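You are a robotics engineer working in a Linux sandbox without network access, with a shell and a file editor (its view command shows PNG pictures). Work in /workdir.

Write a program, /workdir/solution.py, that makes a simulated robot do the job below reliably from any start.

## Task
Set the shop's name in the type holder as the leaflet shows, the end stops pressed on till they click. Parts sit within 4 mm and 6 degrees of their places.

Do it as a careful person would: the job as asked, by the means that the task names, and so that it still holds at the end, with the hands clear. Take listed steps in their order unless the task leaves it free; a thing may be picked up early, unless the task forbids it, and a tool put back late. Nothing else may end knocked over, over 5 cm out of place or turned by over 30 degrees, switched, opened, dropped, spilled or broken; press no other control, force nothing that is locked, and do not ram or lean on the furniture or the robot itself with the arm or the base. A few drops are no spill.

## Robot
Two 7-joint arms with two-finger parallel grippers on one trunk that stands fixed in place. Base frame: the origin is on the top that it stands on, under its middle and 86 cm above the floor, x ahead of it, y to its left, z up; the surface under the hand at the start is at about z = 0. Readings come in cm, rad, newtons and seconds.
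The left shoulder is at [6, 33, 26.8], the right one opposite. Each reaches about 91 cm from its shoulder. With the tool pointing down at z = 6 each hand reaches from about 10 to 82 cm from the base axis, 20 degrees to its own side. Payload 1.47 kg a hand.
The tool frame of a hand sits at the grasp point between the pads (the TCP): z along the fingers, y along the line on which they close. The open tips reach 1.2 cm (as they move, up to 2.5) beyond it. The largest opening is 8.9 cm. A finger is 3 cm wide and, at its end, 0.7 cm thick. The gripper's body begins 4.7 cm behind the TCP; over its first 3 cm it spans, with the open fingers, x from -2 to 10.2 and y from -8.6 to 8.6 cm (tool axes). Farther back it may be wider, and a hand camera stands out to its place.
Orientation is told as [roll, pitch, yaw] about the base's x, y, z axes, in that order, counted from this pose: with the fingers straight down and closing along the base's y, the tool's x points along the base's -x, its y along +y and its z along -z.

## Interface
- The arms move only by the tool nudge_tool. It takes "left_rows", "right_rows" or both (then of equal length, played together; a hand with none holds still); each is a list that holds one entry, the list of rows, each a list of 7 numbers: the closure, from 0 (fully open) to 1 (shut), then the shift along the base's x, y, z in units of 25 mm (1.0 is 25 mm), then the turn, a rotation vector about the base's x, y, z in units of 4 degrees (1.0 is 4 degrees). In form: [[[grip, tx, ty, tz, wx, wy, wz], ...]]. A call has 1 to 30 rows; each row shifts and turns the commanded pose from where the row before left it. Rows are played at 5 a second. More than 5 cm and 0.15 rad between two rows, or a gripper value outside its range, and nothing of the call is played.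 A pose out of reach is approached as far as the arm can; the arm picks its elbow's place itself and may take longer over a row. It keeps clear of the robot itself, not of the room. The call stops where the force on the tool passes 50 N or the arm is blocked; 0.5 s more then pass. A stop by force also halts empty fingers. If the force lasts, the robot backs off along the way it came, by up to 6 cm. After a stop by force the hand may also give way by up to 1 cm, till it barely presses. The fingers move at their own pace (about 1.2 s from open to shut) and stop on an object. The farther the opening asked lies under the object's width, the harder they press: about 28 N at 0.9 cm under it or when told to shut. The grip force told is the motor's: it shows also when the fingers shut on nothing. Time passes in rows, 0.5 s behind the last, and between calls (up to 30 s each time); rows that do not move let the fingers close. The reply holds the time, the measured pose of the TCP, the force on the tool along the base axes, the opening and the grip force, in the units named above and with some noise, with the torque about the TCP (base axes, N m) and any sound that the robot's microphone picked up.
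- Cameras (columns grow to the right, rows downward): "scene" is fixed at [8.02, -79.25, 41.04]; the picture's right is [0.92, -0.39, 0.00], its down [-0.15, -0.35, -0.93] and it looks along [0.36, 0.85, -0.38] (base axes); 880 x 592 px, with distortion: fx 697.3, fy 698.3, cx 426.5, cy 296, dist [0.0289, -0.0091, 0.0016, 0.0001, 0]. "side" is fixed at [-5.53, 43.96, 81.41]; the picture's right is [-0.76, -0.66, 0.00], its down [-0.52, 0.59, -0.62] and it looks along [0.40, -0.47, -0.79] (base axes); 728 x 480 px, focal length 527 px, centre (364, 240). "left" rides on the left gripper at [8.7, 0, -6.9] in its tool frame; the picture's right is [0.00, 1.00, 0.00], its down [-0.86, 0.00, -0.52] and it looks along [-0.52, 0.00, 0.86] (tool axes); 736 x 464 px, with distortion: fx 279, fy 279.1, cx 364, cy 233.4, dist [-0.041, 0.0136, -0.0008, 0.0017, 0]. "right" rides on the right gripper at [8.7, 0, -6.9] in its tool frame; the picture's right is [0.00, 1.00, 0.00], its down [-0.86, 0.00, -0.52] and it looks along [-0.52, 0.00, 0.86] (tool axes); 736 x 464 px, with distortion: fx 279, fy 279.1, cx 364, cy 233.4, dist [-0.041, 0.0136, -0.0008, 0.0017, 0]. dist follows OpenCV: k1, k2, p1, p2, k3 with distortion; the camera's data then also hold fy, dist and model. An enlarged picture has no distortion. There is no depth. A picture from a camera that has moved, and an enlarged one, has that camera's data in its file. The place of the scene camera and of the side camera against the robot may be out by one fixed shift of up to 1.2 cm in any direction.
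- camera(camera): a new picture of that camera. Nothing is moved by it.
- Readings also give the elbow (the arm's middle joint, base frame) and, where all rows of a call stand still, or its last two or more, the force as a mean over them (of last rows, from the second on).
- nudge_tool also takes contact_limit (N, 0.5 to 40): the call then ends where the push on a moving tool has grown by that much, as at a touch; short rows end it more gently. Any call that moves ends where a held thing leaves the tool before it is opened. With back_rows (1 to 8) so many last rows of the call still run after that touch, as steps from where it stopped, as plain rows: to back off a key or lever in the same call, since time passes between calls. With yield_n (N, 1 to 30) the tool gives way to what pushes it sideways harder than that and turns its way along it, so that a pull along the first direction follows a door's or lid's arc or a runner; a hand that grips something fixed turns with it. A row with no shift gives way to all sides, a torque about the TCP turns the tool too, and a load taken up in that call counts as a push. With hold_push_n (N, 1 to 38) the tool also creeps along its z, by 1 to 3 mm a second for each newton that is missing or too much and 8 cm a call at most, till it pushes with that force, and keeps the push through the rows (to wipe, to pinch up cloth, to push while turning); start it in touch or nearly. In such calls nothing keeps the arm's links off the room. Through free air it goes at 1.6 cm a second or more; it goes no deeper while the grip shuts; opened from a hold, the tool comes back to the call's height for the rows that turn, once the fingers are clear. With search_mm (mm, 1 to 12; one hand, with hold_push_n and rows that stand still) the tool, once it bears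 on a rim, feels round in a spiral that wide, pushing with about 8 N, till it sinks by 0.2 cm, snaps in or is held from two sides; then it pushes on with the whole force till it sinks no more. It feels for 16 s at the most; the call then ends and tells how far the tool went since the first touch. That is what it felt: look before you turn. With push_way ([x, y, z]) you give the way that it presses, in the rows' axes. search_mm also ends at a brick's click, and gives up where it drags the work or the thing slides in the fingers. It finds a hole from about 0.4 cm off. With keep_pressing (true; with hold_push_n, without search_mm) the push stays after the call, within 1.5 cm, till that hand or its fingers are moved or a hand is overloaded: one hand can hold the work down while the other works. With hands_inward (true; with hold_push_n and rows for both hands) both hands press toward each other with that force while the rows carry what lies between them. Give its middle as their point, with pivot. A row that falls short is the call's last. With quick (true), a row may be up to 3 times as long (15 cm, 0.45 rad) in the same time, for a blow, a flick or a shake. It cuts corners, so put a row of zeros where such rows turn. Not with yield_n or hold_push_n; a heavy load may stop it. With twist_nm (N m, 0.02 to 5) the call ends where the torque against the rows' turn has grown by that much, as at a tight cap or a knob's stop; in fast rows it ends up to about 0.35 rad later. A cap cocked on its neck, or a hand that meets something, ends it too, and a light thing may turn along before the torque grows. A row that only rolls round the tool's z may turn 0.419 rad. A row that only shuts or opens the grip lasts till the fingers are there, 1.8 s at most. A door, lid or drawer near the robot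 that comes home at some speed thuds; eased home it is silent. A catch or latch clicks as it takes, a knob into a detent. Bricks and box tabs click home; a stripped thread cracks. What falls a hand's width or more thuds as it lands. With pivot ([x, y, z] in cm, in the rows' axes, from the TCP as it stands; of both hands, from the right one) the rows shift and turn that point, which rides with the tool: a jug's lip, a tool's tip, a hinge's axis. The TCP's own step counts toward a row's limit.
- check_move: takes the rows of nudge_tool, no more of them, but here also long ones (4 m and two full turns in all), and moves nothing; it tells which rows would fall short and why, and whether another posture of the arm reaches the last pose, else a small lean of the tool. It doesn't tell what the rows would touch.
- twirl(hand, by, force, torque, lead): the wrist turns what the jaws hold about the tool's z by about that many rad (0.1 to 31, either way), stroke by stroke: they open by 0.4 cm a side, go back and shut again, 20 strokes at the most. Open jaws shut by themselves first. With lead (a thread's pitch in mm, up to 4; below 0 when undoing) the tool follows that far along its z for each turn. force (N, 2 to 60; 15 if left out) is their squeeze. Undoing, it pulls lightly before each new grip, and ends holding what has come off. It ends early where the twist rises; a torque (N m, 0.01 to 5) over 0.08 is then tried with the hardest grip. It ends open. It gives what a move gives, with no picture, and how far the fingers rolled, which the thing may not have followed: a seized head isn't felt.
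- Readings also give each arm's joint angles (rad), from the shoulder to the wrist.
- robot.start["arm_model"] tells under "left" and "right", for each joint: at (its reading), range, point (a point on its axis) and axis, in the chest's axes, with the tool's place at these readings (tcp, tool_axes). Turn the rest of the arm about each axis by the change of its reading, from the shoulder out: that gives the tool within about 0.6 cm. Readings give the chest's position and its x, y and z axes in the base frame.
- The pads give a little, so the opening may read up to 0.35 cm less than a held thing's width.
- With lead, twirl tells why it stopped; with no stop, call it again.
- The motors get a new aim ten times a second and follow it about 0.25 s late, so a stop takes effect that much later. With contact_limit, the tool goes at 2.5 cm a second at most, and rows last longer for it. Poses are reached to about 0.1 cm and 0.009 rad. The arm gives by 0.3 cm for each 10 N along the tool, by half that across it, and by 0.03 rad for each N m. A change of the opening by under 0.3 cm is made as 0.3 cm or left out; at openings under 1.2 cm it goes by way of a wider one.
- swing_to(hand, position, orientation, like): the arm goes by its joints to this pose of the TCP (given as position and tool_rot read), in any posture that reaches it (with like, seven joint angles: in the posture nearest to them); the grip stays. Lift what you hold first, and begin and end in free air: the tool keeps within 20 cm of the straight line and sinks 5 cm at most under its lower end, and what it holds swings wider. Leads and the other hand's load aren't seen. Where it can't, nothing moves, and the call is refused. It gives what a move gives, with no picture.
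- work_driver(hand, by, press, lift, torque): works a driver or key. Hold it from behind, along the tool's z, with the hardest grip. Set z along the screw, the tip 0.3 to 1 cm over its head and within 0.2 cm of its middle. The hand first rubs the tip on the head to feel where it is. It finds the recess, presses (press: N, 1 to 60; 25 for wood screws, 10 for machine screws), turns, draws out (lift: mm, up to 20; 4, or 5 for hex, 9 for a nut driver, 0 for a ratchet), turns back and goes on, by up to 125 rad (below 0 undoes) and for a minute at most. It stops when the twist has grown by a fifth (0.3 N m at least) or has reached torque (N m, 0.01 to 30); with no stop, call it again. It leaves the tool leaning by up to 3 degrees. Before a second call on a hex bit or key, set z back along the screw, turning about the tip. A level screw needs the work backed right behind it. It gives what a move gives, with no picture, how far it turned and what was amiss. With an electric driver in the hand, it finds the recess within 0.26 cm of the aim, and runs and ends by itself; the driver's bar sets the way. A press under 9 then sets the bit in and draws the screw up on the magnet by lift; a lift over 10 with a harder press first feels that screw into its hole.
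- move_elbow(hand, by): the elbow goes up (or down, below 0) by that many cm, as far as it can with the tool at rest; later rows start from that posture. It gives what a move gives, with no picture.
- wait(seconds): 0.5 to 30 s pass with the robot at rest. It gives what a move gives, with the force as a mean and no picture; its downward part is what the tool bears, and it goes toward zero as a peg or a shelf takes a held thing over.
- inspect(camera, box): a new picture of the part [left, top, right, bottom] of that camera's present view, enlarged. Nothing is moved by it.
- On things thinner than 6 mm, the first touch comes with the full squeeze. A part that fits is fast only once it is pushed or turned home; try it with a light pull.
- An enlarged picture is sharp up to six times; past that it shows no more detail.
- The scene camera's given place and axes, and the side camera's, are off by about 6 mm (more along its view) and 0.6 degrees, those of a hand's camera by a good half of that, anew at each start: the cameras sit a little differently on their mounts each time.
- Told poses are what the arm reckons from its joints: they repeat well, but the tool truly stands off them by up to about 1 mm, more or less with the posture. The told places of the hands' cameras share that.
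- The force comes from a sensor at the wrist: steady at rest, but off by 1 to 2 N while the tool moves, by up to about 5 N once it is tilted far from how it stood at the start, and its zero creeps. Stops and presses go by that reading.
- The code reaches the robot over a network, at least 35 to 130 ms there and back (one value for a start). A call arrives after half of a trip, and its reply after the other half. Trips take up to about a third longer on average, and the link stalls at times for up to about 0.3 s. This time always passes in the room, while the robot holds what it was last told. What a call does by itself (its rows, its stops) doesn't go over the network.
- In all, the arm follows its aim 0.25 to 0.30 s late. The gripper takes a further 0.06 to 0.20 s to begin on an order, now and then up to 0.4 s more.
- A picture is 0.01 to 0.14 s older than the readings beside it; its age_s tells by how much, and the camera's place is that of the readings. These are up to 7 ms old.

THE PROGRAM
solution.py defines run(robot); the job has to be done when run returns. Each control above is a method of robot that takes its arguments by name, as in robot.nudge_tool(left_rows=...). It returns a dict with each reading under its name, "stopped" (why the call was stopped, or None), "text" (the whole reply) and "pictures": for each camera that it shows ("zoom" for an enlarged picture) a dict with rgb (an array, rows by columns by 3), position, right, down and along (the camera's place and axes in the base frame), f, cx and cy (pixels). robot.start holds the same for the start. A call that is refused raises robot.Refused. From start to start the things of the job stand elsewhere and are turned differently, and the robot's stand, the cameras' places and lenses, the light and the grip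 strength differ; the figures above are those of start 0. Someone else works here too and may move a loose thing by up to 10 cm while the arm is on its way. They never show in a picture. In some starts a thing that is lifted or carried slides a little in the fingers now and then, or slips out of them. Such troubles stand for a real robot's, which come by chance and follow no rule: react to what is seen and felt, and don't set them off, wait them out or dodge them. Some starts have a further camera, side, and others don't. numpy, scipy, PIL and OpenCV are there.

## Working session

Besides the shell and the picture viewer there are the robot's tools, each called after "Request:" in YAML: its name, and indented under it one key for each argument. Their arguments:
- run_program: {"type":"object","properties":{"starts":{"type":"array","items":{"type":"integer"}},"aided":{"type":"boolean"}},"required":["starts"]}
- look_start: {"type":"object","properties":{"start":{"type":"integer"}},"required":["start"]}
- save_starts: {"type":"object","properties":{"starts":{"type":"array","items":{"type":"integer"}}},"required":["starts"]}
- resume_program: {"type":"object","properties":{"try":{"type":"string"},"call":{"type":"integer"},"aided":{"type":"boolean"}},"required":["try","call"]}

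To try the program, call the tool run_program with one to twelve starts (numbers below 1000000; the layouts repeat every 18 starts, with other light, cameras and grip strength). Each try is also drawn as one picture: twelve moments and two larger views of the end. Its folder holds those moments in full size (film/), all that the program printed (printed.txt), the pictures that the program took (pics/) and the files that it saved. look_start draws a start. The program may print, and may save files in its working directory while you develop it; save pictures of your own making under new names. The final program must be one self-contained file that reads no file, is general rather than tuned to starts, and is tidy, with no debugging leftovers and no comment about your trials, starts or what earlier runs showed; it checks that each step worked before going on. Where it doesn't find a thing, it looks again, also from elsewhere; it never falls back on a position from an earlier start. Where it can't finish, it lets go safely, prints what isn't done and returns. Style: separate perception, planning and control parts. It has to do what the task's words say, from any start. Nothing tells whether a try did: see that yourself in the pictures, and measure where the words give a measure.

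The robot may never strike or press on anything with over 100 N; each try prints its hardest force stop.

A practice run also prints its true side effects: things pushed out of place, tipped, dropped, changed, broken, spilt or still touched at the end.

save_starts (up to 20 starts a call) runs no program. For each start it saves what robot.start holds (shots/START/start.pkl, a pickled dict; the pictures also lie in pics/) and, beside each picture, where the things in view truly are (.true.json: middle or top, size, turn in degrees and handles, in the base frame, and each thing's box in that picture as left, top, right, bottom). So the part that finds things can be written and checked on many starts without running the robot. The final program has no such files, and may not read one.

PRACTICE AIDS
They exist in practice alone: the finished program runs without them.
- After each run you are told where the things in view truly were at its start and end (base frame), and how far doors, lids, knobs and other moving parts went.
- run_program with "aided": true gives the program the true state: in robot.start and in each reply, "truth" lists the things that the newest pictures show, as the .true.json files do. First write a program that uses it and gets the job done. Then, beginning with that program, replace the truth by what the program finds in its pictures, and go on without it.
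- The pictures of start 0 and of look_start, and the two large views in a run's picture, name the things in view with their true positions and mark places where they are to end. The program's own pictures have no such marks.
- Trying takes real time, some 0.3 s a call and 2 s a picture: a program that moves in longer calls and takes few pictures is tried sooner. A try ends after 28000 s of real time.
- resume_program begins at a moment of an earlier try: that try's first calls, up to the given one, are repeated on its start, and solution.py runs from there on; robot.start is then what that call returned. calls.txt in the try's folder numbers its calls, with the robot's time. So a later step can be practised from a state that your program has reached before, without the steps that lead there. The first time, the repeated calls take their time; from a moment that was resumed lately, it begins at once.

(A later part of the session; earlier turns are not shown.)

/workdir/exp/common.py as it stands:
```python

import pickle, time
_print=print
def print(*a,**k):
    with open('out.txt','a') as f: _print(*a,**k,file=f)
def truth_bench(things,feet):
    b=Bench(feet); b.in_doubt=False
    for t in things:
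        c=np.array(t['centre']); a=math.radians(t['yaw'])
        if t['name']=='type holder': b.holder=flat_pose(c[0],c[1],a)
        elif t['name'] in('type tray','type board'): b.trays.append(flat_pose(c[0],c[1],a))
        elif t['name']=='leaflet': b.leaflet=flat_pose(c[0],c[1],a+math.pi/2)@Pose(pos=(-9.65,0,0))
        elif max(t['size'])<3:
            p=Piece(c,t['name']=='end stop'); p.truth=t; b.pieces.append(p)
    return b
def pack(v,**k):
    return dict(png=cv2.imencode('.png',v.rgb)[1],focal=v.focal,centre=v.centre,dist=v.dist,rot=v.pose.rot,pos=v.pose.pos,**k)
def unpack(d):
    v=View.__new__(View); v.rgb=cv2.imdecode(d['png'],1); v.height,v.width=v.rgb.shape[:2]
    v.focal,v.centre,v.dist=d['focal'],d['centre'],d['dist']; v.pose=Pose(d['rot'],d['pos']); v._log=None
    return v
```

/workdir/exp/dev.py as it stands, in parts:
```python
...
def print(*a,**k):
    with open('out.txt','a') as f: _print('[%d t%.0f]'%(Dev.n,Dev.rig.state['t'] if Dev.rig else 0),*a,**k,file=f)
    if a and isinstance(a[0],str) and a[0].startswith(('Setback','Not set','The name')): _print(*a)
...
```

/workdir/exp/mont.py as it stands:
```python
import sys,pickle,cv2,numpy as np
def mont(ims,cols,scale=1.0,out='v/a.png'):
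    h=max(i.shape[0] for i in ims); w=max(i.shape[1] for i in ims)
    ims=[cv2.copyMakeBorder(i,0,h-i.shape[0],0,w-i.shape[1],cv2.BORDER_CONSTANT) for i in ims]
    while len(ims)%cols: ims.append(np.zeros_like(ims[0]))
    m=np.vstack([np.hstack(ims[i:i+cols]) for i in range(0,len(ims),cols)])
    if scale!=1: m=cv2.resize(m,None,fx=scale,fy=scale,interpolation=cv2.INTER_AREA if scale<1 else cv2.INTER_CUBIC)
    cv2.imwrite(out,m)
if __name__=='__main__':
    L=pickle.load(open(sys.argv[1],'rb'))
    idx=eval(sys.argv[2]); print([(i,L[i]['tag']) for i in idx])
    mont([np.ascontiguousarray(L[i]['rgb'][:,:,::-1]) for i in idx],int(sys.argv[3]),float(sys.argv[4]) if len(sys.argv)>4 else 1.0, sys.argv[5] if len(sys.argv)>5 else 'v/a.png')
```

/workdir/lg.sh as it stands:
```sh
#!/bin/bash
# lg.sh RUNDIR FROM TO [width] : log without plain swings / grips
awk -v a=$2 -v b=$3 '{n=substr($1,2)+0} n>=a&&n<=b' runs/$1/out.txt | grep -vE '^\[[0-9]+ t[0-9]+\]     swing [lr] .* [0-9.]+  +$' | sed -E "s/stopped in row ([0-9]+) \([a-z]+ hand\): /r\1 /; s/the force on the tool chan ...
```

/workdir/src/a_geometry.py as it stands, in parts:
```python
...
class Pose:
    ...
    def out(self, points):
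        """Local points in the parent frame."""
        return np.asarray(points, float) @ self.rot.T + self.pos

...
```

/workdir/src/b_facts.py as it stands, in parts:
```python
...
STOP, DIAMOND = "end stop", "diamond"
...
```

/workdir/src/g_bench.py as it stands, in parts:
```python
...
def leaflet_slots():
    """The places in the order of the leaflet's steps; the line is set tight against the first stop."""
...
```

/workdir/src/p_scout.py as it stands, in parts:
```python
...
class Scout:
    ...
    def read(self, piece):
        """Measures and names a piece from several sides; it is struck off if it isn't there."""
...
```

```bash
cd /workdir
for s in 10 14 15; do n=$(grep -m1 "Setback: the L doesn't" runs/021_start$s/out.txt | sed -E 's/^\[([0-9]+).*/\1/'); m=$(awk -v n=$n '{k=substr($1,2)+0} k<n && /MOVE L/{x=k} END{print x}' runs/021_start$s/out.txt); echo "== $s $m $n"; ./lg.sh 021_start$s $m $n 160 | grep -vE "swing refused|holder share|reading" | sed -n '1p;8,40p'; done
```

```text
== 10 510 558
[510] shows E True 0.87 | e e [-0.11 -0.02 -0.18] yaw 30.0 tilt 0
[520] nudge r [ 27.09 -39.32 10.36] F [-0.3 0.4 0. ] op 2.08 28.6 
[525] refit held L True share [0.88 0.8 ] moved [-0. 0.01 0. ] [-0.03 -0.06 0.01] [24.38 -6.71 8.78] yaw 29.7 tilt 0.3 | l e [-0.12 -0.11 -0.02] yaw 30.0 tilt 1
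[526] holder here True [ 0.04 -0.01 0.01] 0.04
[526] drop 0.45
[527] nudge r {cl: 6} [23.79 -7.04 8.77] F [-0.6 0.5 -0.5] op 2.08 28.0 
[528] nudge r {cl: 3} [23.69 -7.03 6.47] F [-0.5 0.2 -0.8] op 2.08 27.7 
[528] piece in holder [-5.71 0.04 0.47]
[529] nudge r [23.71 -7.05 6.56] F [-0.4 0.6 -0.8] op 2.08 27.9 
[530] nudge r {cl: 3} [23.98 -6.86 6.56] F [-1.2 -0.1 -0.4] op 2.08 27.6 r8 TOUCH
[530] piece in holder [-5.37 0.04 0.56]
[531] nudge r [23.99 -6.87 6.63] F [-0.1 0.2 0.3] op 2.73 0.0 
[532] nudge r [23.98 -6.87 12.13] F [-0.4 0.3 -0.1] op 2.73 0.1 
[533] nudge r [23.98 -6.87 12.12] F [-0.4 0.2 0. ] op 0.0 21.8 
[534] nudge r {cl: 6} [24.43 -6.71 8.52] F [-0.6 0.3 0. ] op 0.0 22.0 
[535] nudge r {cl: 3} [24.49 -6.73 7.09] F [-0.6 0.5 0.1] op 0.0 21.9 r15 TOUCH
[536] nudge r {push: 6} [24.52 -6.7 7.05] F [-2.3 -1.3 6.2] op 0.0 22.0 
[537] nudge r [24.35 -6.67 10.81] F [0. 0.6 0.1] op 0.0 22.0 
[538] nudge r [24.34 -6.67 10.79] F [-0.1 0.5 0. ] op 2.99 0.0 
[539] shows L False 0.25 | l e [0.33 0.13 0.44] yaw -156.0 tilt 90
[540] nudge r [24.34 -6.67 10.78] F [-0.2 0.7 0.1] op 8.84 0.2 
[542] shows L False 0.44 | l e [0.36 0.14 0.45] yaw -156.0 tilt 90
[544] shows L False 0.09 | l e [0.36 0.14 0.45] yaw -156.0 tilt 90
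[546] shows L False 0.51 | l e [0.36 0.14 0.45] yaw -156.0 tilt 90
[548] shows L False -0.07 | l e [0.36 0.14 0.45] yaw -156.0 tilt 90
[558] READ True L False [24.15 -6.77 2.9 ] yaw 95.2 tilt 90.0 | l e [-0.04 -0.02 0. ] yaw -156.0 tilt 90
[558] Setback: the L doesn't show in its place.
== 14 383 422
[383] shows E True 0.70 | e e [ 0.01 -0.02 -0.22] yaw -150.0 tilt 0
[391] nudge r [ 28.88 -25.69 10.33] F [-0.1 0.3 -0.2] op 2.09 28.3 
[393] refit held L True share [0.98 1. ] moved [-0. -0.03 0.07] [ 0. 0.03 -0. ] [35.21 5.51 8.88] yaw -150.3 tilt 0.2 | l e [-0.09 0.01 -0.02] yaw -150.0 tilt 0
[394] holder here True [-0.05 0.11 0.07] -0.30
[394] drop 0.55
[395] nudge r {cl: 6} [35.84 5.89 8.61] F [ 0. 0.6 -0.3] op 2.09 28.2 
[395] piece in holder [-5.57 -0.09 2.74]
[396] nudge r {cl: 3} [35.86 5.9 6.45] F [ 0. 0.6 -0.1] op 2.09 28.2 
[396] piece in holder [-5.59 -0.09 0.58]
[397] nudge r [35.85 5.91 6.55] F [-0.1 0.4 0. ] op 2.09 28.0 
[398] nudge r {cl: 3} [35.5 5.73 6.62] F [0.7 1. 0.1] op 2.09 27.9 r8 TOUCH
[398] piece in holder [-5.2 -0.12 0.75]
[399] nudge r [35.48 5.72 6.6 ] F [0.1 0.5 0.2] op 2.74 0.1 
[400] nudge r [35.47 5.72 12.15] F [-0.1 0.5 0.4] op 2.74 0.0 
[401] nudge r [35.46 5.72 12.15] F [-0.2 0.4 0.5] op 0.0 21.5 
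[402] nudge r {cl: 6} [35.1 5.59 8.34] F [0. 0.4 0.6] op 0.0 21.3 
[403] nudge r {cl: 3} [35.11 5.56 6.96] F [-0.2 0.3 1.2] op 0.0 22.2 r15 TOUCH
[404] nudge r {push: 6} [35.19 5.61 6.95] F [-0.9 -0.9 6.1] op 0.0 22.5 
[405] nudge r [35.01 5.5 10.59] F [-0.3 0.5 0.2] op 0.0 21.6 
[406] nudge r [35.01 5.5 10.58] F [-0.1 0.6 0.3] op 3.0 0.0 
[407] shows L False 0.22 | l e [-0.67 -0.25 0.38] yaw 40.0 tilt 90
[408] nudge l [32.99 52.01 24.02] F [-0.3 -0.1 -0.7] op 8.85 0.0 
[412] shows L False 0.22 | l e [-0.57 -0.33 0.45] yaw 40.0 tilt 90
[414] shows L False -0.00 | l e [-0.57 -0.33 0.45] yaw 40.0 tilt 90
[416] shows L False 0.41 | l e [-0.57 -0.33 0.45] yaw 40.0 tilt 90
[418] shows L False -0.28 | l e [-0.57 -0.33 0.45] yaw 40.0 tilt 90
[422] READ True N False [35.8 5.9 3.14] yaw 122.1 tilt 90.0 | l e [-0.09 0.05 0.24] yaw 40.0 tilt 90
[422] Setback: the L doesn't show in its place.
[422] SURVEY {'afresh': False}
== 15 391 432
[391] shows E True 0.65 | e e [-0.04 0.03 -0.28] yaw 118.0 tilt 0
[401] nudge r [ 20.06 -16.1 9.18] F [-0.3 3.2 -0.4] op 2.12 27.7 
[403] refit held L True share [0.8 0.95] moved [-0. -0.01 0.07] [-0.03 0. 0.01] [24.19 -3.98 8.81] yaw 118.5 tilt 0.2 | l e [-0.01 0.02 0.11] yaw 119.0 tilt 1
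[404] holder here True [0.36 0.13 0.14] -0.26
[404] drop 0.4
[405] nudge r {cl: 6} [24.83 -4.82 8.33] F [-1.2 -1. -1.5] op 2.12 28.2 
[405] piece in holder [-6.04 -0.12 2.6 ]
[406] nudge r {cl: 3} [24.85 -4.84 6.43] F [-1.5 -0.8 -1.3] op 2.12 28.3 r17 TOUCH
[406] piece in holder [-6.07 -0.13 0.7 ]
[407] nudge r {push: 5, s: 2.5} [24.62 -4.76 6.13] F [1.4 3.2 4.2] op 2.08 28.0 pop ["right joints allow a turn about the tool's z of: [3.491, -2.618]", 'heard:
[407] piece in holder [-5.91 -0.04 0.4 ]
[408] nudge r [24.63 -4.78 6.14] F [2.5 2.2 2.3] op 2.12 27.5 
[409] nudge r {cl: 3} [24.61 -4.75 6.14] F [-0.6 -0.4 -0.1] op 2.12 27.9 r5 TOUCH
[409] piece in holder [-5.91 -0.04 0.4 ]
[410] nudge r {cl: 6} [24.55 -4.58 6.07] F [-0.7 -1.1 -0.4] op 2.12 27.4 r9 TOUCH
[410] piece in holder [-5.76 -0.07 0.33]
[411] nudge r [24.55 -4.59 6.07] F [-1.3 -0.9 -0.9] op 2.72 0.1 
[412] nudge r [24.32 -4.68 11.67] F [-1.2 -0.9 -1.1] op 2.72 0.0 
[413] shows L False 0.38 | l e [ 0.02 0.14 -0.19] yaw 118.0 tilt 0
[414] nudge r [24.33 -4.68 11.65] F [-1.2 -0.9 -1. ] op 8.84 0.0 
[416] shows L False 0.31 | l e [-0.27 0.4 -0.05] yaw 118.0 tilt 0
[418] shows L False 0.34 | l e [-0.27 0.4 -0.05] yaw 118.0 tilt 0
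[420] shows L False 0.27 | l e [-0.27 0.4 -0.05] yaw 118.0 tilt 0
[422] shows L False 0.14 | l e [-0.27 0.4 -0.05] yaw 118.0 tilt 0
[432] READ True L True [24.54 -4.47 3.25] yaw 118.9 tilt 0.0 | l e [ 0.04 -0.07 -0.05] yaw 118.0 tilt 0
[432] Setback: the L doesn't show in its place.
[432] MOVE L right [24.54 -4.47 3.25] up [-0. 0. 1.] -> slot [24.23 -4. 3.25] ax1 op3.3 cost 6.4 tilt 38/38 cpu 62
```

```bash
cd /workdir && cat > exp/t_ins.py <<'P'
import re,glob,sys
for f in sorted(glob.glob(sys.argv[1]+'/out.txt')):
    o=[];cur=None
    for l in open(f):
        m=re.search(r'MOVE (.+?) (left|right) .*-> (slot|stage).* cost (\S+) tilt (\d+)/(\d+)',l)
        if m:
            cur=dict(n=l.split()[0][1:],name=m[1],slot=m[3]=='slot',cost=m[4],tilt=m[6],drop=None,z=None,press=False,search=0,res='-'); o.append(cur); continue
        if not cur: continue
        if m:=re.search(r' drop (\S+)',l): cur['drop']=m[1][:4]
        if m:=re.search(r'piece in holder \[(.*)\]',l): cur['z']=' '.join(m[1].split())
        if "'hold_push_n': 6" in l: cur['press']=True
        if 'search_mm' in l: cur['search']+=1
        if 'pop' in l.split('[')[-2 if l.rstrip().endswith(']') else -1]: cur['res']+='POP'
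        if (m:=re.search(r'shows .*? (True|False) (\S+).*tilt (\d+)',l)) and 'tilt' not in cur['res']: cur['res']+='%s %s tilt%s'%(m[1][0],m[2],m[3])
    for c in o:
        if c['slot'] and c['drop'] and c['z'] and c['name']!='end stop' and float(c['z'].split()[0])<-4.8: print(f.split('/')[1].replace('_start','/'),c['n'],c['name'][:3],'c',c['cost'],'tilt',c['tilt'],'drop',c['drop'],'at',c['z'],'s%d'%c['search'],'PRESS'*c['press'],c['res'])
P
python3 exp/t_ins.py 'runs/0[12][168]_*' | sort -k3,3 -k7,7n
```

```text
016/0 558 L c 3.9 tilt 15 drop 0.55 at -5. -0.09 0.74 s0 PRESS -T 0.80 tilt0
018/3 875 L c 3.9 tilt 15 drop 0.4 at -5.28 -0.02 0.32 s0 PRESS -T 0.89 tilt0
018/7 556 L c 3.9 tilt 15 drop 0.5 at -5.12 -0.04 0.57 s0 PRESS -T 0.80 tilt0
021/10 510 L c 3.9 tilt 15 drop 0.45 at -5.37 0.04 0.56 s0 PRESS -F 0.25 tilt90
021/11 791 L c 3.9 tilt 15 drop 0.55 at -5.23 0.06 0.75 s0 PRESS -T 0.86 tilt0
021/12 389 L c 3.9 tilt 15 drop 0.45 at -5.28 -0.01 0.68 s0 PRESS -T 0.85 tilt0
021/13 447 L c 4.2 tilt 15 drop 0.35 at -5.24 -0.05 0.32 s0  -T 0.79 tilt0
021/14 383 L c 4.3 tilt 15 drop 0.55 at -5.2 -0.12 0.75 s0 PRESS -F 0.22 tilt90
021/14 544 L c 3.9 tilt 15 drop 0.35 at -5.18 -0.09 0.35 s0  -T 0.93 tilt0
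021/17 584 L c 3.9 tilt 15 drop 0.4 at -5.36 0. 0.25 s0  -T 0.80 tilt0
016/1 699 L c 3.9 tilt 22 drop 0.30 at -5.07 0.08 0.4 s0 PRESS -T 0.86 tilt0
018/2 954 L c 3.9 tilt 22 drop 0.45 at -5.37 -0.03 0.61 s0 PRESS -T 0.84 tilt0
018/4 863 L c 3.9 tilt 22 drop 0.30 at -5.37 -0.08 0.38 s0 PRESS -T 0.87 tilt0
018/6 629 L c 3.9 tilt 22 drop 0.45 at -5.33 0.05 0.57 s0 PRESS -T 0.88 tilt0
021/9 645 L c 3.9 tilt 22 drop 0.45 at -5.3 0.04 0.58 s0 PRESS -T 0.85 tilt0
018/5 587 L c 4.9 tilt 23 drop 0.05 at -5.55 -0.03 -0.26 s1  -T 0.92 tilt0
021/16 464 L c 3.9 tilt 23 drop 0.35 at -5.33 -0.05 0.28 s0  -T 0.78 tilt0
021/8 679 L c 3.9 tilt 23 drop 0.35 at -5.32 0.31 0.21 s1  -T 0.73 tilt0
021/15 391 L c 4.6 tilt 30 drop 0.4 at -5.76 -0.07 0.33 s1  -F 0.38 tilt0
021/15 432 L c 6.4 tilt 38 drop 0.0 at -5.54 -0.11 -0.4 s0  -T 0.88 tilt0
021/13 606 dia c 6.3 tilt 15 drop 0.4 at -6.75 -0.07 0.25 s0  -T 0.89 tilt0
018/4 983 dia c 6.3 tilt 22 drop 0.4 at -6.74 0.04 0.3 s0  -T 0.89 tilt0
018/5 632 dia c 6.3 tilt 22 drop 0.4 at -6.94 -0.02 0.24 s0  -T 0.87 tilt0
021/17 786 dia c 6.3 tilt 22 drop 0.35 at -6.82 -0.06 0.21 s0  -T 0.89 tilt0
016/0 581 dia c 6.7 tilt 23 drop 0.2 at -6.79 -0.05 0.11 s0  -T 0.89 tilt0
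016/1 742 dia c 6.3 tilt 23 drop 0.25 at -6.64 -0.04 0.19 s0  -T 0.87 tilt0
018/3 922 dia c 6.3 tilt 23 drop 0.45 at -6.85 0.06 0.32 s0 PRESS -T 0.86 tilt0
021/16 549 dia c 6.3 tilt 23 drop 0.45 at -6.86 0.01 0.62 s0 PRESS -T 0.93 tilt0
018/2 978 dia c 6.3 tilt 30 drop 0.5 at -6.77 -0.03 0.43 s0 PRESS -T 0.87 tilt0
018/6 791 dia c 6.3 tilt 30 drop 0.55 at -6.87 0.12 0.63 s0 PRESS -T 0.87 tilt0
018/7 579 dia c 6.1 tilt 30 drop 0.55 at -6.72 -0. 0.75 s0 PRESS -T 0.85 tilt0
021/11 837 dia c 6.3 tilt 30 drop 0.55 at -6.72 0.01 0.53 s0 PRESS -T 0.91 tilt0
021/12 414 dia c 6.3 tilt 30 drop 0.45 at -6.84 0.02 0.47 s0 PRESS -T 0.88 tilt0
021/14 584 dia c 6.2 tilt 30 drop 0.45 at -6.72 -0.06 0.54 s0 PRESS -T 0.84 tilt0
021/15 449 dia c 6.3 tilt 30 drop 0.5 at -6.56 -0.08 0.24 s1  -T 0.87 tilt0
021/8 754 dia c 6.2 tilt 30 drop 0.4 at -6.78 0.09 0.32 s0  -T 0.81 tilt0
021/9 714 dia c 6.2 tilt 30 drop 0.30 at -6.83 0.08 0.49 s0 PRESS -T 0.87 tilt0
```

```bash
cd /workdir && cat > exp/t_hf.py <<'P'
exec(open('/workdir/exp/base.py').read())
import re
SL=leaflet_slots(); R=[]
for f in sorted(glob.glob(sys.argv[1]+'/out.txt')):
    cur=None
    for l in open(f):
        if m:=re.search(r'MOVE (.+?) (left|right) .*-> (slot|stage)',l): cur=dict(f=f[5:8]+'/'+f.split('start')[1][:-8],n=l.split()[0][1:],name=m[1],hand=m[2][0],off=None,P=[],s=0); R.append(cur); continue
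        if not cur: continue
        if m:=re.search(r'holder share (\S+)',l): cur.setdefault('share',float(m[1]))
        if m:=re.search(r'holder here (\w+) \[(.*)\] (\S+)',l): cur['off']=np.array(m[2].split(),float); cur['ok']=m[1]; cur['yaw']=float(m[3])
        if m:=re.search(r'piece in holder \[(.*)\]',l): cur['P'].append(np.array(m[1].split(),float))
        if 'search_mm' in l: cur['s']+=1
        if 'shows' in l or 'Setback' in l: cur=None
X=[];Y=[]
for c in R:
    if c['off'] is None or not c['P'] or c['P'][-1][2]>0.8: continue
    p=c['P'][-1]; s=min(SL,key=lambda s:abs(s.x-p[0])+9*(s.name!=c['name'])); e=p[0]-s.x
    c['e']=e; X.append((-c['off'][0],e,s.x,c['s'],-c['off'][1],p[1],c['share'],c['off'][2],c['name']==STOP))
    if np.abs(c['off']).max()>0.25 or c['share']<.8: print(c['f'],c['n'],c['name'],c['hand'],c['ok'],c['share'],c['off'],c['yaw'],'end x %.2f y %.2f z %.2f'%(e,p[1],p[2]),'s',c['s'])
X=np.array(X); print(len(X),'off std',X[:,[0,4,7]].std(0),'mean',X[:,[0,4,7]].mean(0),'searches',np.mean(X[X[:,8]==0,3]>0))
m=(X[:,8]==0)&(X[:,2]>-4.5); print('x: end std %.3f mean %.3f  end-off std %.3f corr %.2f'%(X[m,1].std(),X[m,1].mean(),(X[m,1]-X[m,0]).std(),np.corrcoef(X[m,0],X[m,1])[0,1]))
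m=X[:,8]==1; print('stop x: end std %.3f end-off %.3f; y: end %.3f end-off %.3f'%(X[m,1].std(),(X[m,1]-X[m,0]).std(),X[m,5].std(),(X[m,5]-X[m,4]).std()))
m=(X[:,8]==0)&(X[:,3]>0); print('searched y: end std %.3f end-off %.3f'%(X[m,5].std(),(X[m,5]-X[m,4]).std()),m.sum())
P
python3 exp/t_hf.py 'runs/0[12][168]_*'; grep -h "holder share" runs/021_start{8,11}/out.txt | awk '{printf "%s:%s ",$1,$NF}'; sed -n '/^def fit_holder/,$p' src/e_holder.py; sed -n '/^def holder_edges/,/^def /p' src/e_holder.py; sed -n '/^def edge_points/,$p' src/c_view.py | head -75
```

```text
018/2 586 R r True 0.91 [-0.   -0.    0.26] 0.01 end x -0.20 y 0.01 z 0.03 s 0
018/7 140 end stop l True 0.68 [ 0.   -0.04  0.12] -0.02 end x 0.35 y -0.02 z 0.08 s 1
021/11 647 R r False 0.0 [0. 0. 0.] 0.0 end x 0.10 y -0.20 z 0.21 s 1
021/11 665 A r False 0.0 [0. 0. 0.] 0.0 end x -0.04 y -0.24 z 0.13 s 1
021/15 187 end stop l True 0.72 [-0.05 -0.02  0.11] -0.0 end x 0.05 y -0.12 z -0.01 s 1
021/15 391 L r True 0.96 [0.36 0.13 0.14] -0.26 end x -0.43 y -0.07 z 0.33 s 1
021/16 289 diamond l True 0.74 [ 0.   -0.09  0.22] 0.11 end x 0.10 y 0.10 z 0.09 s 0
021/8 189 end stop r False 0.0 [0. 0. 0.] 0.0 end x 0.08 y 0.37 z 0.06 s 1
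021/8 371 diamond r False 0.0 [0. 0. 0.] 0.0 end x 0.01 y 0.30 z 0.11 s 1
021/8 527 R r False 0.0 [0. 0. 0.] 0.0 end x -0.01 y 0.33 z 0.10 s 1
021/8 546 A r False 0.0 [0. 0. 0.] 0.0 end x -0.10 y 0.32 z -0.01 s 1
021/8 679 L r False 0.34 [0. 0. 0.] 0.0 end x 0.01 y 0.31 z 0.21 s 1
202 off std [0.056 0.061 0.069] mean [-0.016 -0.009  0.097] searches 0.1566265060240964
x: end std 0.114 mean 0.001  end-off std 0.113 corr 0.15
stop x: end std 0.105 end-off 0.115; y: end 0.097 end-off 0.096
searched y: end std 0.149 end-off 0.144 26
[38:0.98 [147:0.00 [184:0.94 [200:0.00 [240:0.94 [305:0.97 [330:0.00 [366:0.96 [382:0.00 [402:1.00 [422:1.00 [491:0.00 [538:0.00 [556:0.00 [578:0.98 [619:1.00 [643:0.30 [690:0.34 [764:1.00 [39:0.90 [135:1.00 [187:0.00 [228:0.90 [269:0.90 [293:1.00 [311:1.00 [329:1.00 [384:1.00 [425:0.00 [462:0.90 [495:0.09 [499:0.08 [503:0.06 [540:0.87 [569:0.90 [657:0.00 [676:0.00 [696:1.00 [713:1.00 [731:0.10 [767:0.09 [771:0.08 [775:0.06 [802:1.00 [847:0.96 def fit_holder(views, guess, slack, blockers=None):
    """The holder's pose from the outline of its steel top against the wood, and how well it fits."""
    points, ways, _ = edge_points(rectangle(HOLDER_HALF, HOLDER_FLOOR - 0.05), 0.12)
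    placed = guess.out(points)
    seen = [view.shows(placed) & (blockers is None or ~blockers.hide(view.pose.pos, placed)) for view in views]

    def outline(x, k):
        pose = views[k].pose.inv() @ flat_pose(*x)
        return pose.out(points), ways @ pose.rot.T, seen[k]

    scale = max(view.scale(guess.pos) for view in views)
    reaches = [int(max(4, slack * scale * k)) for k in (1.0, 0.6, 0.3, 0.1)] + [4]
    x, share = fit_edges(views, outline, [*guess.pos[:2], heading(guess), 0.0], [slack, slack, slack / 6, 0.03],
                         reaches, lambda slopes, k: slopes[..., 2] - slopes[..., 0], 0.02)
    return flat_pose(*x), share


def label_darkness(view, holder, side):
    """How much darker the middle of one long side is than its ends; None if the view doesn't show it."""
    x, z = np.meshgrid(np.linspace(-10.5, 10.5, 85), np.linspace(0.6, 1.7, 6))
    points = holder.out(np.dstack([x, np.full(x.shape, side * HOLDER_HALF[1]), z]))
    shown, middle, ends = view.shows(points), np.abs(x) < 5.0, np.abs(x) > 7.5
    if side * unit(holder.into(view.pose.pos))[1] < 0.3 or min(shown[middle].mean(), shown[ends].mean()) < 0.3:
        return None
    light = view.sample(view.log[..., 0], view.project(points))
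    return np.percentile(light[shown & ends], 30) - np.percentile(light[shown & middle], 30)


def label_votes(views, holder):
    """Evidence that the label is on the holder's -y side; below zero if it is on the other."""
    shades = [[shade for view in views if (shade := label_darkness(view, holder, side)) is not None] for side in (-1, 1)]
    return sum(sign * (np.median(seen) - 0.22) for sign, seen in zip((1, -1), shades) if seen)
def edge_points(segments, spacing):
    """Points along segments [(a, b), ...], with their directions and segment numbers."""
    points, ways, owners = [], [], []
    for k, (a, b) in enumerate(np.asarray(segments, float)):
        count = max(2, int(np.linalg.norm(b - a) / spacing))
        points.append(a + (b - a) * ((np.arange(count) + 0.5) / count)[:, None])
        ways.append(np.tile(unit(b - a), (count, 1)))
        owners.append(np.full(count, k))
    return np.vstack(points), np.vstack(ways), np.concatenate(owners)


def edge_slopes(view, pixels, normals, reach):
    """Colour slope across edges: one row for each pixel, at offsets -reach to reach."""
    offsets = np.arange(-reach - 1, reach + 2)
    across = pixels[:, None] + offsets[None, :, None] * normals[:, None]
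    along = normals[:, None, ::-1] * (1.5, -1.5)
    profile = sum(view.sample(view.log, across + k * along) for k in (-1, 0, 1)) / 3
    return (profile[:, 2:] - profile[:, :-2]) / 2


def peak_offsets(strength, pull=0.0):
    """Offset and height of each row's best peak; pull favours the row's middle."""
    reach = strength.shape[1] // 2
    offsets = np.arange(-reach, reach + 1)
    left, mid, right = strength[:, :-2], strength[:, 1:-1], strength[:, 2:]
    peaks = np.where((mid >= left) & (mid >= right), mid, 0.0)
    best = np.argmax(peaks * np.exp(-pull * (offsets[1:-1] / reach) ** 2), axis=1)
    rows = np.arange(len(best))
    a, b, c = left[rows, best], mid[rows, best], right[rows, best]
    fine = np.clip(0.5 * (c - a) / np.maximum(2 * b - a - c, 1e-6), -0.5, 0.5)
    return offsets[1:-1][best] + fine, peaks[rows, best]


def image_normals(pixels, pixels_ahead):
    way = pixels_ahead - pixels
    way /= np.maximum(np.linalg.norm(way, axis=1, keepdims=True), 1e-9)
    return way[:, ::-1] * (1.0, -1.0)


def gauss_newton(residual, x, prior, spread, soft, rounds=3):
    """Robust least squares; x is held near prior with the given spread."""
    x = np.array(x, float)
    stiffness = np.diag(1.0 / np.asarray(spread, float) ** 2)
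    for _ in range(rounds):
        r = residual(x)
        jac = np.column_stack([(residual(x + step) - r) / 1e-4 for step in np.eye(len(x)) * 1e-4])
        weight = 1.0 / (1.0 + (r / soft) ** 2) / soft ** 2
        x -= np.linalg.solve(jac.T @ (jac * weight[:, None]) + stiffness,
                             jac.T @ (weight * r) + stiffness @ (x - prior))
    return x


def fit_edges(views, outline, x, spread, reaches, strength, floor, tolerance=2.0):
    """Moves the parameters x till a model's edges lie on those of the pictures.

    outline(x, k) gives the edge points for view k in its camera's frame, their directions and
    whether each is in sight. strength(slopes, k) rates a colour slope as an edge. Returns x and
    the share of points that ended within tolerance (pixels) of an edge.
    """
    prior, share = np.array(x, float), 0.0
    for reach in reaches:
        found, in_sight = [], 0
        for k, view in enumerate(views):
            points, ways, seen = outline(x, k)
            pixels = view.pixels(points)
            normals = image_normals(pixels, view.pixels(points + 0.01 * ways))
            offsets, height = peak_offsets(strength(edge_slopes(view, pixels, normals, reach), k), 0.7)
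            seen = seen & view.inside(pixels, 3) & (points[:, 2] > 1.0)
            good = seen & (height > floor)
            in_sight += seen.sum()
            found.append((good, normals[good], (pixels + offsets[:, None] * normals)[good]))

        def residual(trial):
            return np.concatenate([np.sum((views[k].pixels(outline(trial, k)[0][good]) - at) * normals, 1)
                                   for k, (good, normals, at) in enumerate(found)])
```

```bash
cd /workdir && for s in 8 9 10 11 12 13 14 15 16 17; do echo $s $(grep -h "HOLDER" runs/021_start$s/out.txt | sed -E 's/.*array\(\[(.*), 0\. *\]\), (-?[0-9]+\.[0-9]).*/\1 \2;/' | tr -s ' '); done; grep -hE "holder here" runs/021_start{8,11}/out.txt | sed -E 's/ t[0-9]+\] +holder here//' | tr -s ' ' | tr '\n' ' '; grep -h CALIB runs/021_start{8,11}/out.txt; ls runs/021_start8/pics | head -5;  ./lg.sh 021_start8 120 200 150 | grep -vE "reading|READ|nudge" | head -30; grep -n "50 N\|passed" runs/021_start8/out.txt | cut -c1-250
```

```text
8 [38 t72] HOLDER (array([22.34, 0.94, 0. ]), -163.04594992892424) [184 t353] HOLDER (array([22.38, 0.97, 0. ]), -163.079929943895) [240 t468] HOLDER (array([22.33, 0.93, 0. ]), -163.06815744010657) [366 t735] HOLDER (array([22.32, 0.95, 0. ]), -163.07787340844865)
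9 [38 t72] HOLDER (array([33.14, 4.88, 0. ]), 127.01601188143164)
10 [43 t73] HOLDER (array([29.1 , -4.05, 0. ]), 29.384892949179527)
11 [39 t76] HOLDER (array([26.89, 1.05, 0. ]), -59.14039623829259) [228 t449] HOLDER (array([26.9 , 1.05, 0. ]), -59.133349777103284) [269 t534] HOLDER (array([26.88, 1.05, 0. ]), -59.15007970165131) [462 t944] HOLDER (array([26.79, 1.18, 0. ]), -58.93487894495212) [503 t1022] HOLDER (array([26.79, 1.18, 0. ]), -58.93487894495212) [540 t1094] HOLDER (array([26.84, 1.11, 0. ]), -58.907308594004974) [569 t1156] HOLDER (array([26.78, 1.17, 0. ]), -58.90572378318327) [775 t1566] HOLDER (array([26.78, 1.17, 0. ]), -58.90572378318327)
12 [37 t62] HOLDER (array([ 23.58, -13.64, 0. ]), -3.0793018063151756)
13 [61 t94] HOLDER (array([34.97, -5.56, 0. ]), 106.01370306413378)
14 [38 t67] HOLDER (array([30.6 , 2.82, 0. ]), -150.20370051071157)
15 [39 t74] HOLDER (array([21.7 , 0.69, 0. ]), 118.39305261090038)
16 [37 t63] HOLDER (array([34.23, -1.19, 0. ]), 100.31451669622109)
17 [37 t63] HOLDER (array([30.99, -0.04, 0. ]), -89.96903250997492)
[200 False [0. 0. 0.] 0.00 [305 True [ 0.05 -0.02 0.25] -0.11 [382 False [0. 0. 0.] 0.00 [402 True [-0. -0.05 0.09] 0.12 [422 True [-0. -0.05 0.25] -0.06 [538 False [0. 0. 0.] 0.00 [556 False [0. 0. 0.] 0.00 [578 True [-0. -0.05 0.09] 0.08 [619 True [ 0. -0.04 0.24] -0.05 [690 False [0. 0. 0.] 0.00 [764 True [ 0.04 -0.07 0.05] 0.01 [135 True [0.03 0. 0.05] 0.11 [293 True [-0. 0.01 0.04] 0.02 [311 True [-0. 0.16 0.19] 0.33 [329 True [-0. 0.04 0.03] 0.37 [384 True [-0. 0.04 0.05] 0.37 [657 False [0. 0. 0.] 0.00 [676 False [0. 0. 0.] 0.00 [696 True [ 0. -0.01 0.03] 0.10 [713 True [-0. 0.05 0.04] 0.06 [802 True [-0.01 -0.03 0.07] 0.04 [847 True [-0.03 0.01 0.03] 0.10 [8 t20] CALIB left [ 0.18 -0.22 -0.23] [7.22 5.95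 1.37]
[15 t29] CALIB right [0.22 0.06 0.18] [ 0.22  0.89 -7.28]
[8 t19] CALIB left [-0.3   0.14  0.51] [ 4.95  2.87 -0.46]
[15 t28] CALIB right [-0.06  0.18 -0.13] [3.05 1.57 0.69]
000_left.json
000_left.png
000_right.json
000_right.png
000_scene.json
[132] SURVEYED ['E', 'R', 'diamond', 'O', 'T', 'V', 'R', 'N', 'A', 'L', 'end stop', 'end stop', 'diamond'] 2 945
[132] MOVE end stop right [ 23.77 -30.46 2. ] up [0. 0. 1.] -> slot [14.26 -1.52 3.2 ] ax1 op3.3 cost 0.4 tilt 0/0 cpu 15
[137] refit end stop True share [1.] moved [ 0.08 -0.03 0.01] [-0.34 -0.35 0.54] [ 23.85 -30.49 2.01] yaw -49.3 tilt 0.5 | end stop err [-0.05 0.01 0.
[141] swing refused [ 1.35 -0.39 -0.47 2.74 1.28 -0.03 -0.16] [ 1.31 -0.49 -0.87 2.76 2.59 -0.79 -1.37]
[142] swing refused [ 1.35 -0.39 -0.47 2.74 1.28 -0.03 -0.16] [ 1.32 -0.43 -0.67 2.75 1.94 -0.41 -0.77]
[146] refit held end stop True share [1. 1.] moved [ 0. -0. -0.09] [ 0. -0.03 -0. ] [14.2 -1.55 8.64] yaw 16.9 tilt 0.1 | end stop err [-0.1 -0.05 -0.
[147] holder share 0.00
[147] Setback: the type holder isn't where it was seen.
[161] SURVEY {}
[184] holder share 0.94
[184] label votes -0.62
[184] HOLDER (array([22.38, 0.97, 0. ]), -163.079929943895)
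[189] SURVEYED ['E', 'R', 'diamond', 'O', 'T', 'V', 'R', 'N', 'A', 'L', 'end stop', 'end stop', 'diamond'] 2 968
[189] MOVE end stop right [37.93 -5.97 1. ] up [ 0. -0. 1.] -> slot [14.3 -1.49 3.2 ] ax1 op3.3 cost 0.4 tilt 0/0 cpu 20
[193] refit end stop True share [0.95] moved [0.04 0. 0. ] [-0.2 -0.8 -0.3] [37.97 -5.97 1. ] yaw -13.6 tilt 0.8 | end stop err [-0.03 -0.07 0. ] yaw 
[199] refit held end stop True share [1. 1.] moved [ 0. -0. -0.1] [ 0. -0.02 -0. ] [14.34 -1.56 8.62] yaw 17.0 tilt 0.2 | end stop err [-0.06 -0.06 -0
[200] holder share 0.00
[200] holder here False [0. 0. 0.] 0.00
[200] drop 0.0
180:[202 t394]     nudge r {'contact_limit': 3} [14.38 -1.47  6.83] F [ 0.2  0.5 -0.3] op 2.08 28.0 stopped in row 15 (right hand): the force on the tool passed its limit at 50 N (the readings are from after the stop); the commanded pose is now the m
182:[203 t401]     nudge r {'hold_push_n': 9, 'search_mm': 3} [14.32 -1.87  5.86] F [ 0.2 -0.1  0.9] op 2.08 28.7 stopped in row 6 (right hand): it sank and bears again, or is held from two sides; the commanded pose is now the measured one  ["right j
282:[308 t617]     nudge l {'hold_push_n': 9, 'search_mm': 3} [30.29  3.27  5.81] F [0.8 0.5 1.3] op 2.08 27.6 stopped in row 6 (left hand): it sank and bears again, or is held from two sides; the commanded pose is now the measured one  ["left joints
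359:[385 t783]     nudge r {'hold_push_n': 5, 'search_mm': 2.5} [16.99 -0.98  5.66] F [ 0.2 -0.6  0.7] op 2.08 28.0 stopped in row 6 (right hand): it sank and bears again, or is held from two sides; the commanded pose is now the measured one  ["right
385:[405 t839]     nudge l {'hold_push_n': 5, 'search_mm': 2.5} [18.54 -0.3   5.95] F [-0.9 -2.3  2.7] op 2.08 28.5   ["left joints allow a turn about the tool's z of: [4.712, -1.222]", 'stops so far: 1, the hardest at 50 N']
531:[541 t1108]     nudge r {'hold_push_n': 5, 'search_mm': 2.5} [21.81  0.45  5.62] F [ 0.2  0.  -0.5] op 2.08 27.6 stopped in row 6 (right hand): it sank and bears again, or is held from two sides; the commanded pose is now the measured one  ["righ
555:[559 t1143]     nudge r {'hold_push_n': 5, 'search_mm': 2.5} [23.5   1.    5.67] F [ 0.4  0.3 -0.9] op 2.08 28.3 stopped in row 6 (right hand): it sank and bears again, or is held from two sides; the commanded pose is now the measured one  ["righ
705:[693 t1423]     nudge r {'hold_push_n': 5, 'search_mm': 2.5} [28.12  2.38  5.95] F [ 0.   0.4 -0.4] op 2.08 28.1 stopped in row 6 (right hand): it sank and bears again, or is held from two sides; the commanded pose is now the measured one  ["righ
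```

```bash
cd /workdir && ls runs/021_start8/pics | wc -l; ls runs/021_start8/pics | tail -4; grep -h "^\[.*READ True" runs/021_start8/out.txt | head -13 | sed -E 's/ t[0-9]+\] READ True//; s/yaw.*\| truth.*err//; s/yaw.*//' | tr -s ' '; grep -h "calib share" runs/021_start8/out.txt; sed -n '/^def find_holder/,/^def fit_holder/p' src/e_holder.py | head -60; cat src/d_colour.py; sed -n '/^def fit_edges/,$p' src/c_view.py | sed -n '23,80p'
```

```text
476
839_zoom.json
839_zoom.png
843_zoom.json
843_zoom.png
[48 end stop True [ 23.77 -30.46 2. ] [-0.13 0.04 0. ] 
[58 R True [ 16.73 -25.98 0.85] [-0.16 -0.02 -0.05] 
[64 N True [ 28.07 -24.91 2.05] [-0.13 -0.01 -0.05] 
[70 A True [ 25.55 -19.51 2.28] [-0.13 -0.11 -0.02] 
[76 L True [ 29.21 -14.06 2.05] [-0.19 -0.06 -0.05] 
[82 diamond True [ 19.11 -10.05 1.35] [-0.08 -0.01 -0.06] 
[92 E True [18.11 20.75 0.79] [-0.09 0.23 -0.01] 
[98 V True [24.18 20.77 2.13] [-0.13 0.17 -0.07] 
[104 R True [29.87 25.5 2.13] [-0.15 0.1 -0.07] 
[110 O True [20.69 30.17 2.21] [-0.09 0.17 0.01] 
[116 T True [28.16 31.47 2.05] [-0.14 0.07 -0.05] 
[124 end stop True [33.48 31.72 1. ] [-0.22 0.02 0. ] 
[132 diamond True [16.96 37.79 1.06] [-0.14 0.01 -0.04] 
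[8 t20]   calib share 0.98 [ 0.18 -0.22 -0.23] [7.22 5.95 1.37]
[15 t29]   calib share 0.98 [0.22 0.06 0.18] [ 0.22  0.89 -7.28]
def find_holder(plan):
    """The holder's rough pose; which way round it lies is left open."""
    steel = (plan.share("grey", HOLDER_FLOOR) > 0.5).astype(np.uint8)
    steel = cv2.morphologyEx(cv2.morphologyEx(steel, cv2.MORPH_CLOSE, plan.disc(0.6)), cv2.MORPH_OPEN, plan.disc(1.0))
    return next(iter(plan.rectangles(steel, 2 * HOLDER_HALF)), None)


def find_spots(plan, heights=(1.0, 1.6, 2.2, 3.4)):
    """Places that may hold a piece, as (place, whether it is black, strength), the surest first."""
    disc = plan.disc(0.8).astype(np.float32)
    layers = [(height, material == "black", cv2.filter2D(plan.share(material, height, 0.3), -1, disc / disc.sum()))
              for height in heights for material in ("brass", "black")]
    scores = np.array([layer / (0.42 if dark else 0.2) for _, dark, layer in layers])
    best, spots = scores.max(0), []
    while best.max() > 1.0 and len(spots) < 30:
        row, column = np.unravel_index(best.argmax(), best.shape)
        height, dark, _ = layers[scores[:, row, column].argmax()]
        near = np.linalg.norm(plan.xy - plan.xy[row, column], axis=2)
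        weight = np.maximum(best - 0.5 * best[row, column], 0) * (near < 1.5)
        middle = np.tensordot(weight, plan.xy, 2) / weight.sum()
        spots.append((np.r_[middle, height], dark, best[row, column]))
        best[np.linalg.norm(plan.xy - middle, axis=2) < 2.3] = 0
    return spots


def find_bare_spots(plan):
    """Places (x, y) with plain bench top all round."""
    disc = plan.disc(4.5).astype(np.float32)
    wood = cv2.filter2D(plan.share("wood", 0.0), -1, disc / disc.sum(), borderType=cv2.BORDER_CONSTANT)
    return plan.xy[::10, ::10][wood[::10, ::10] > 0.8]


def rectangle(half, z):
    """The four sides of a level rectangle, counter-clockwise from above."""
    a, b = half
    corners = np.array([(-a, -b, z), (a, -b, z), (a, b, z), (-a, b, z)])
    return np.stack([corners, np.roll(corners, -1, 0)], 1)


def fit_holder(views, guess, slack, blockers=None):


def log_colours(view, blur):
    log = np.log(cv2.GaussianBlur(view.rgb.astype(np.float32), (0, 0), blur) + 3.0)
    return log[..., 0] - log[..., 1], log[..., 1] - log[..., 2], log[..., 1]


def wood_tint(view):
    """The bench top's colour in this camera, as log red over green and log green over blue."""
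    red, yellow, light = (channel[:view.height // 2] for channel in log_colours(view, 1.0))
    wooden = (red > 0.06) & (yellow > 0.12) & (red + light < 5.52)
    wooden &= light >= np.median(light[wooden])
    return np.array([np.median(red[wooden]), np.median(yellow[wooden])])


class Colours:
    """A view's materials, told by how much redder, yellower and lighter than the bench top they are.

    Brass and black are left out where the ignored boxes show.
    """

    def __init__(self, view, blur, ignored=()):
        red, yellow, light = log_colours(view, blur)
        red, yellow = red - view.wood[0], yellow - view.wood[1]
        wooden = (np.abs(red + 0.03) < 0.15) & (np.abs(yellow) < 0.14)
        light = light - np.percentile(light[wooden] if wooden.mean() > 0.01 else light, 75)
        self.light, self.yellow = light, yellow
        self.pale = (red + yellow < -0.27 * view.wood.sum()) & (red < -0.02)
        self.wood = wooden & (light > -1.0) & ~self.pale
        self.felt = (red < -0.22) & (yellow > -0.25) & (yellow < 0.05) & (light > -1.9) & (light < -0.25)
        self.brass = (yellow > 0.16) & (yellow > 0.3 + 1.1 * red)
        bluish = (yellow < -0.21 + 0.3 * red) & (red > -0.22) & (light < -0.7)
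        self.black = ((light < -1.62) | bluish) & ~self.felt & ~self.brass
        self.ignored = view.covered(ignored)
        self.brass, self.black = self.brass & ~self.ignored, self.black & ~self.ignored
        self.grey = (red > -0.27) & (red < -0.06) & (yellow < -0.14 * view.wood[1] / 0.32) & ~self.felt & (light > -1.3)
                                   for k, (good, normals, at) in enumerate(found)])

        if sum(len(f[1]) for f in found) < 8:
            return np.array(x, float), 0.0
        x = gauss_newton(residual, x, prior, spread, max(0.8, reach / 4))
        share = np.sum(np.abs(residual(x)) < tolerance) / in_sight
    return x, share


def fit_mount_error(views, openings):
    """How a hand's camera sits off its told place, from pictures of the empty fingers."""
    models = []
    for opening in openings:
        tip, half = finger_tip(opening), opening / 2
        segments = np.array([((1.556, half + 0.685, tip - 0.5), (1.556, half + 0.685, tip - 1.4)),
                             ((1.456, half + 0.55, tip - 0.11), (1.456, half + 0.3, tip - 0.11)),
                             ((1.1, half, tip - 0.1), (-1.1, half, tip - 0.1)),
                             ((-1.5, half, tip - 0.6), (-1.5, half, tip - 2.8))])
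        segments[0] = segments[0, ::-1]
        mirrored = segments[:, ::-1] * (1, -1, 1)
        models.append(edge_points(np.vstack([segments, mirrored]), 0.08)[:2])

    def outline(x, k):
        camera = CAMERA_MOUNT @ Pose().nudged(x)
        points, ways = models[k]
        return camera.into(points), ways @ camera.rot, np.ones(len(points), bool)

    x, share = fit_edges(views, outline, np.zeros(6), [0.3] * 3 + [0.007] * 3, (75, 50, 25, 12, 6, 4, 4),
                         lambda slopes, k: -slopes.mean(2), 0.06)
    return Pose().nudged(x) @ Pose(turn(EX * FINGER_FIT_BIAS)), share
```

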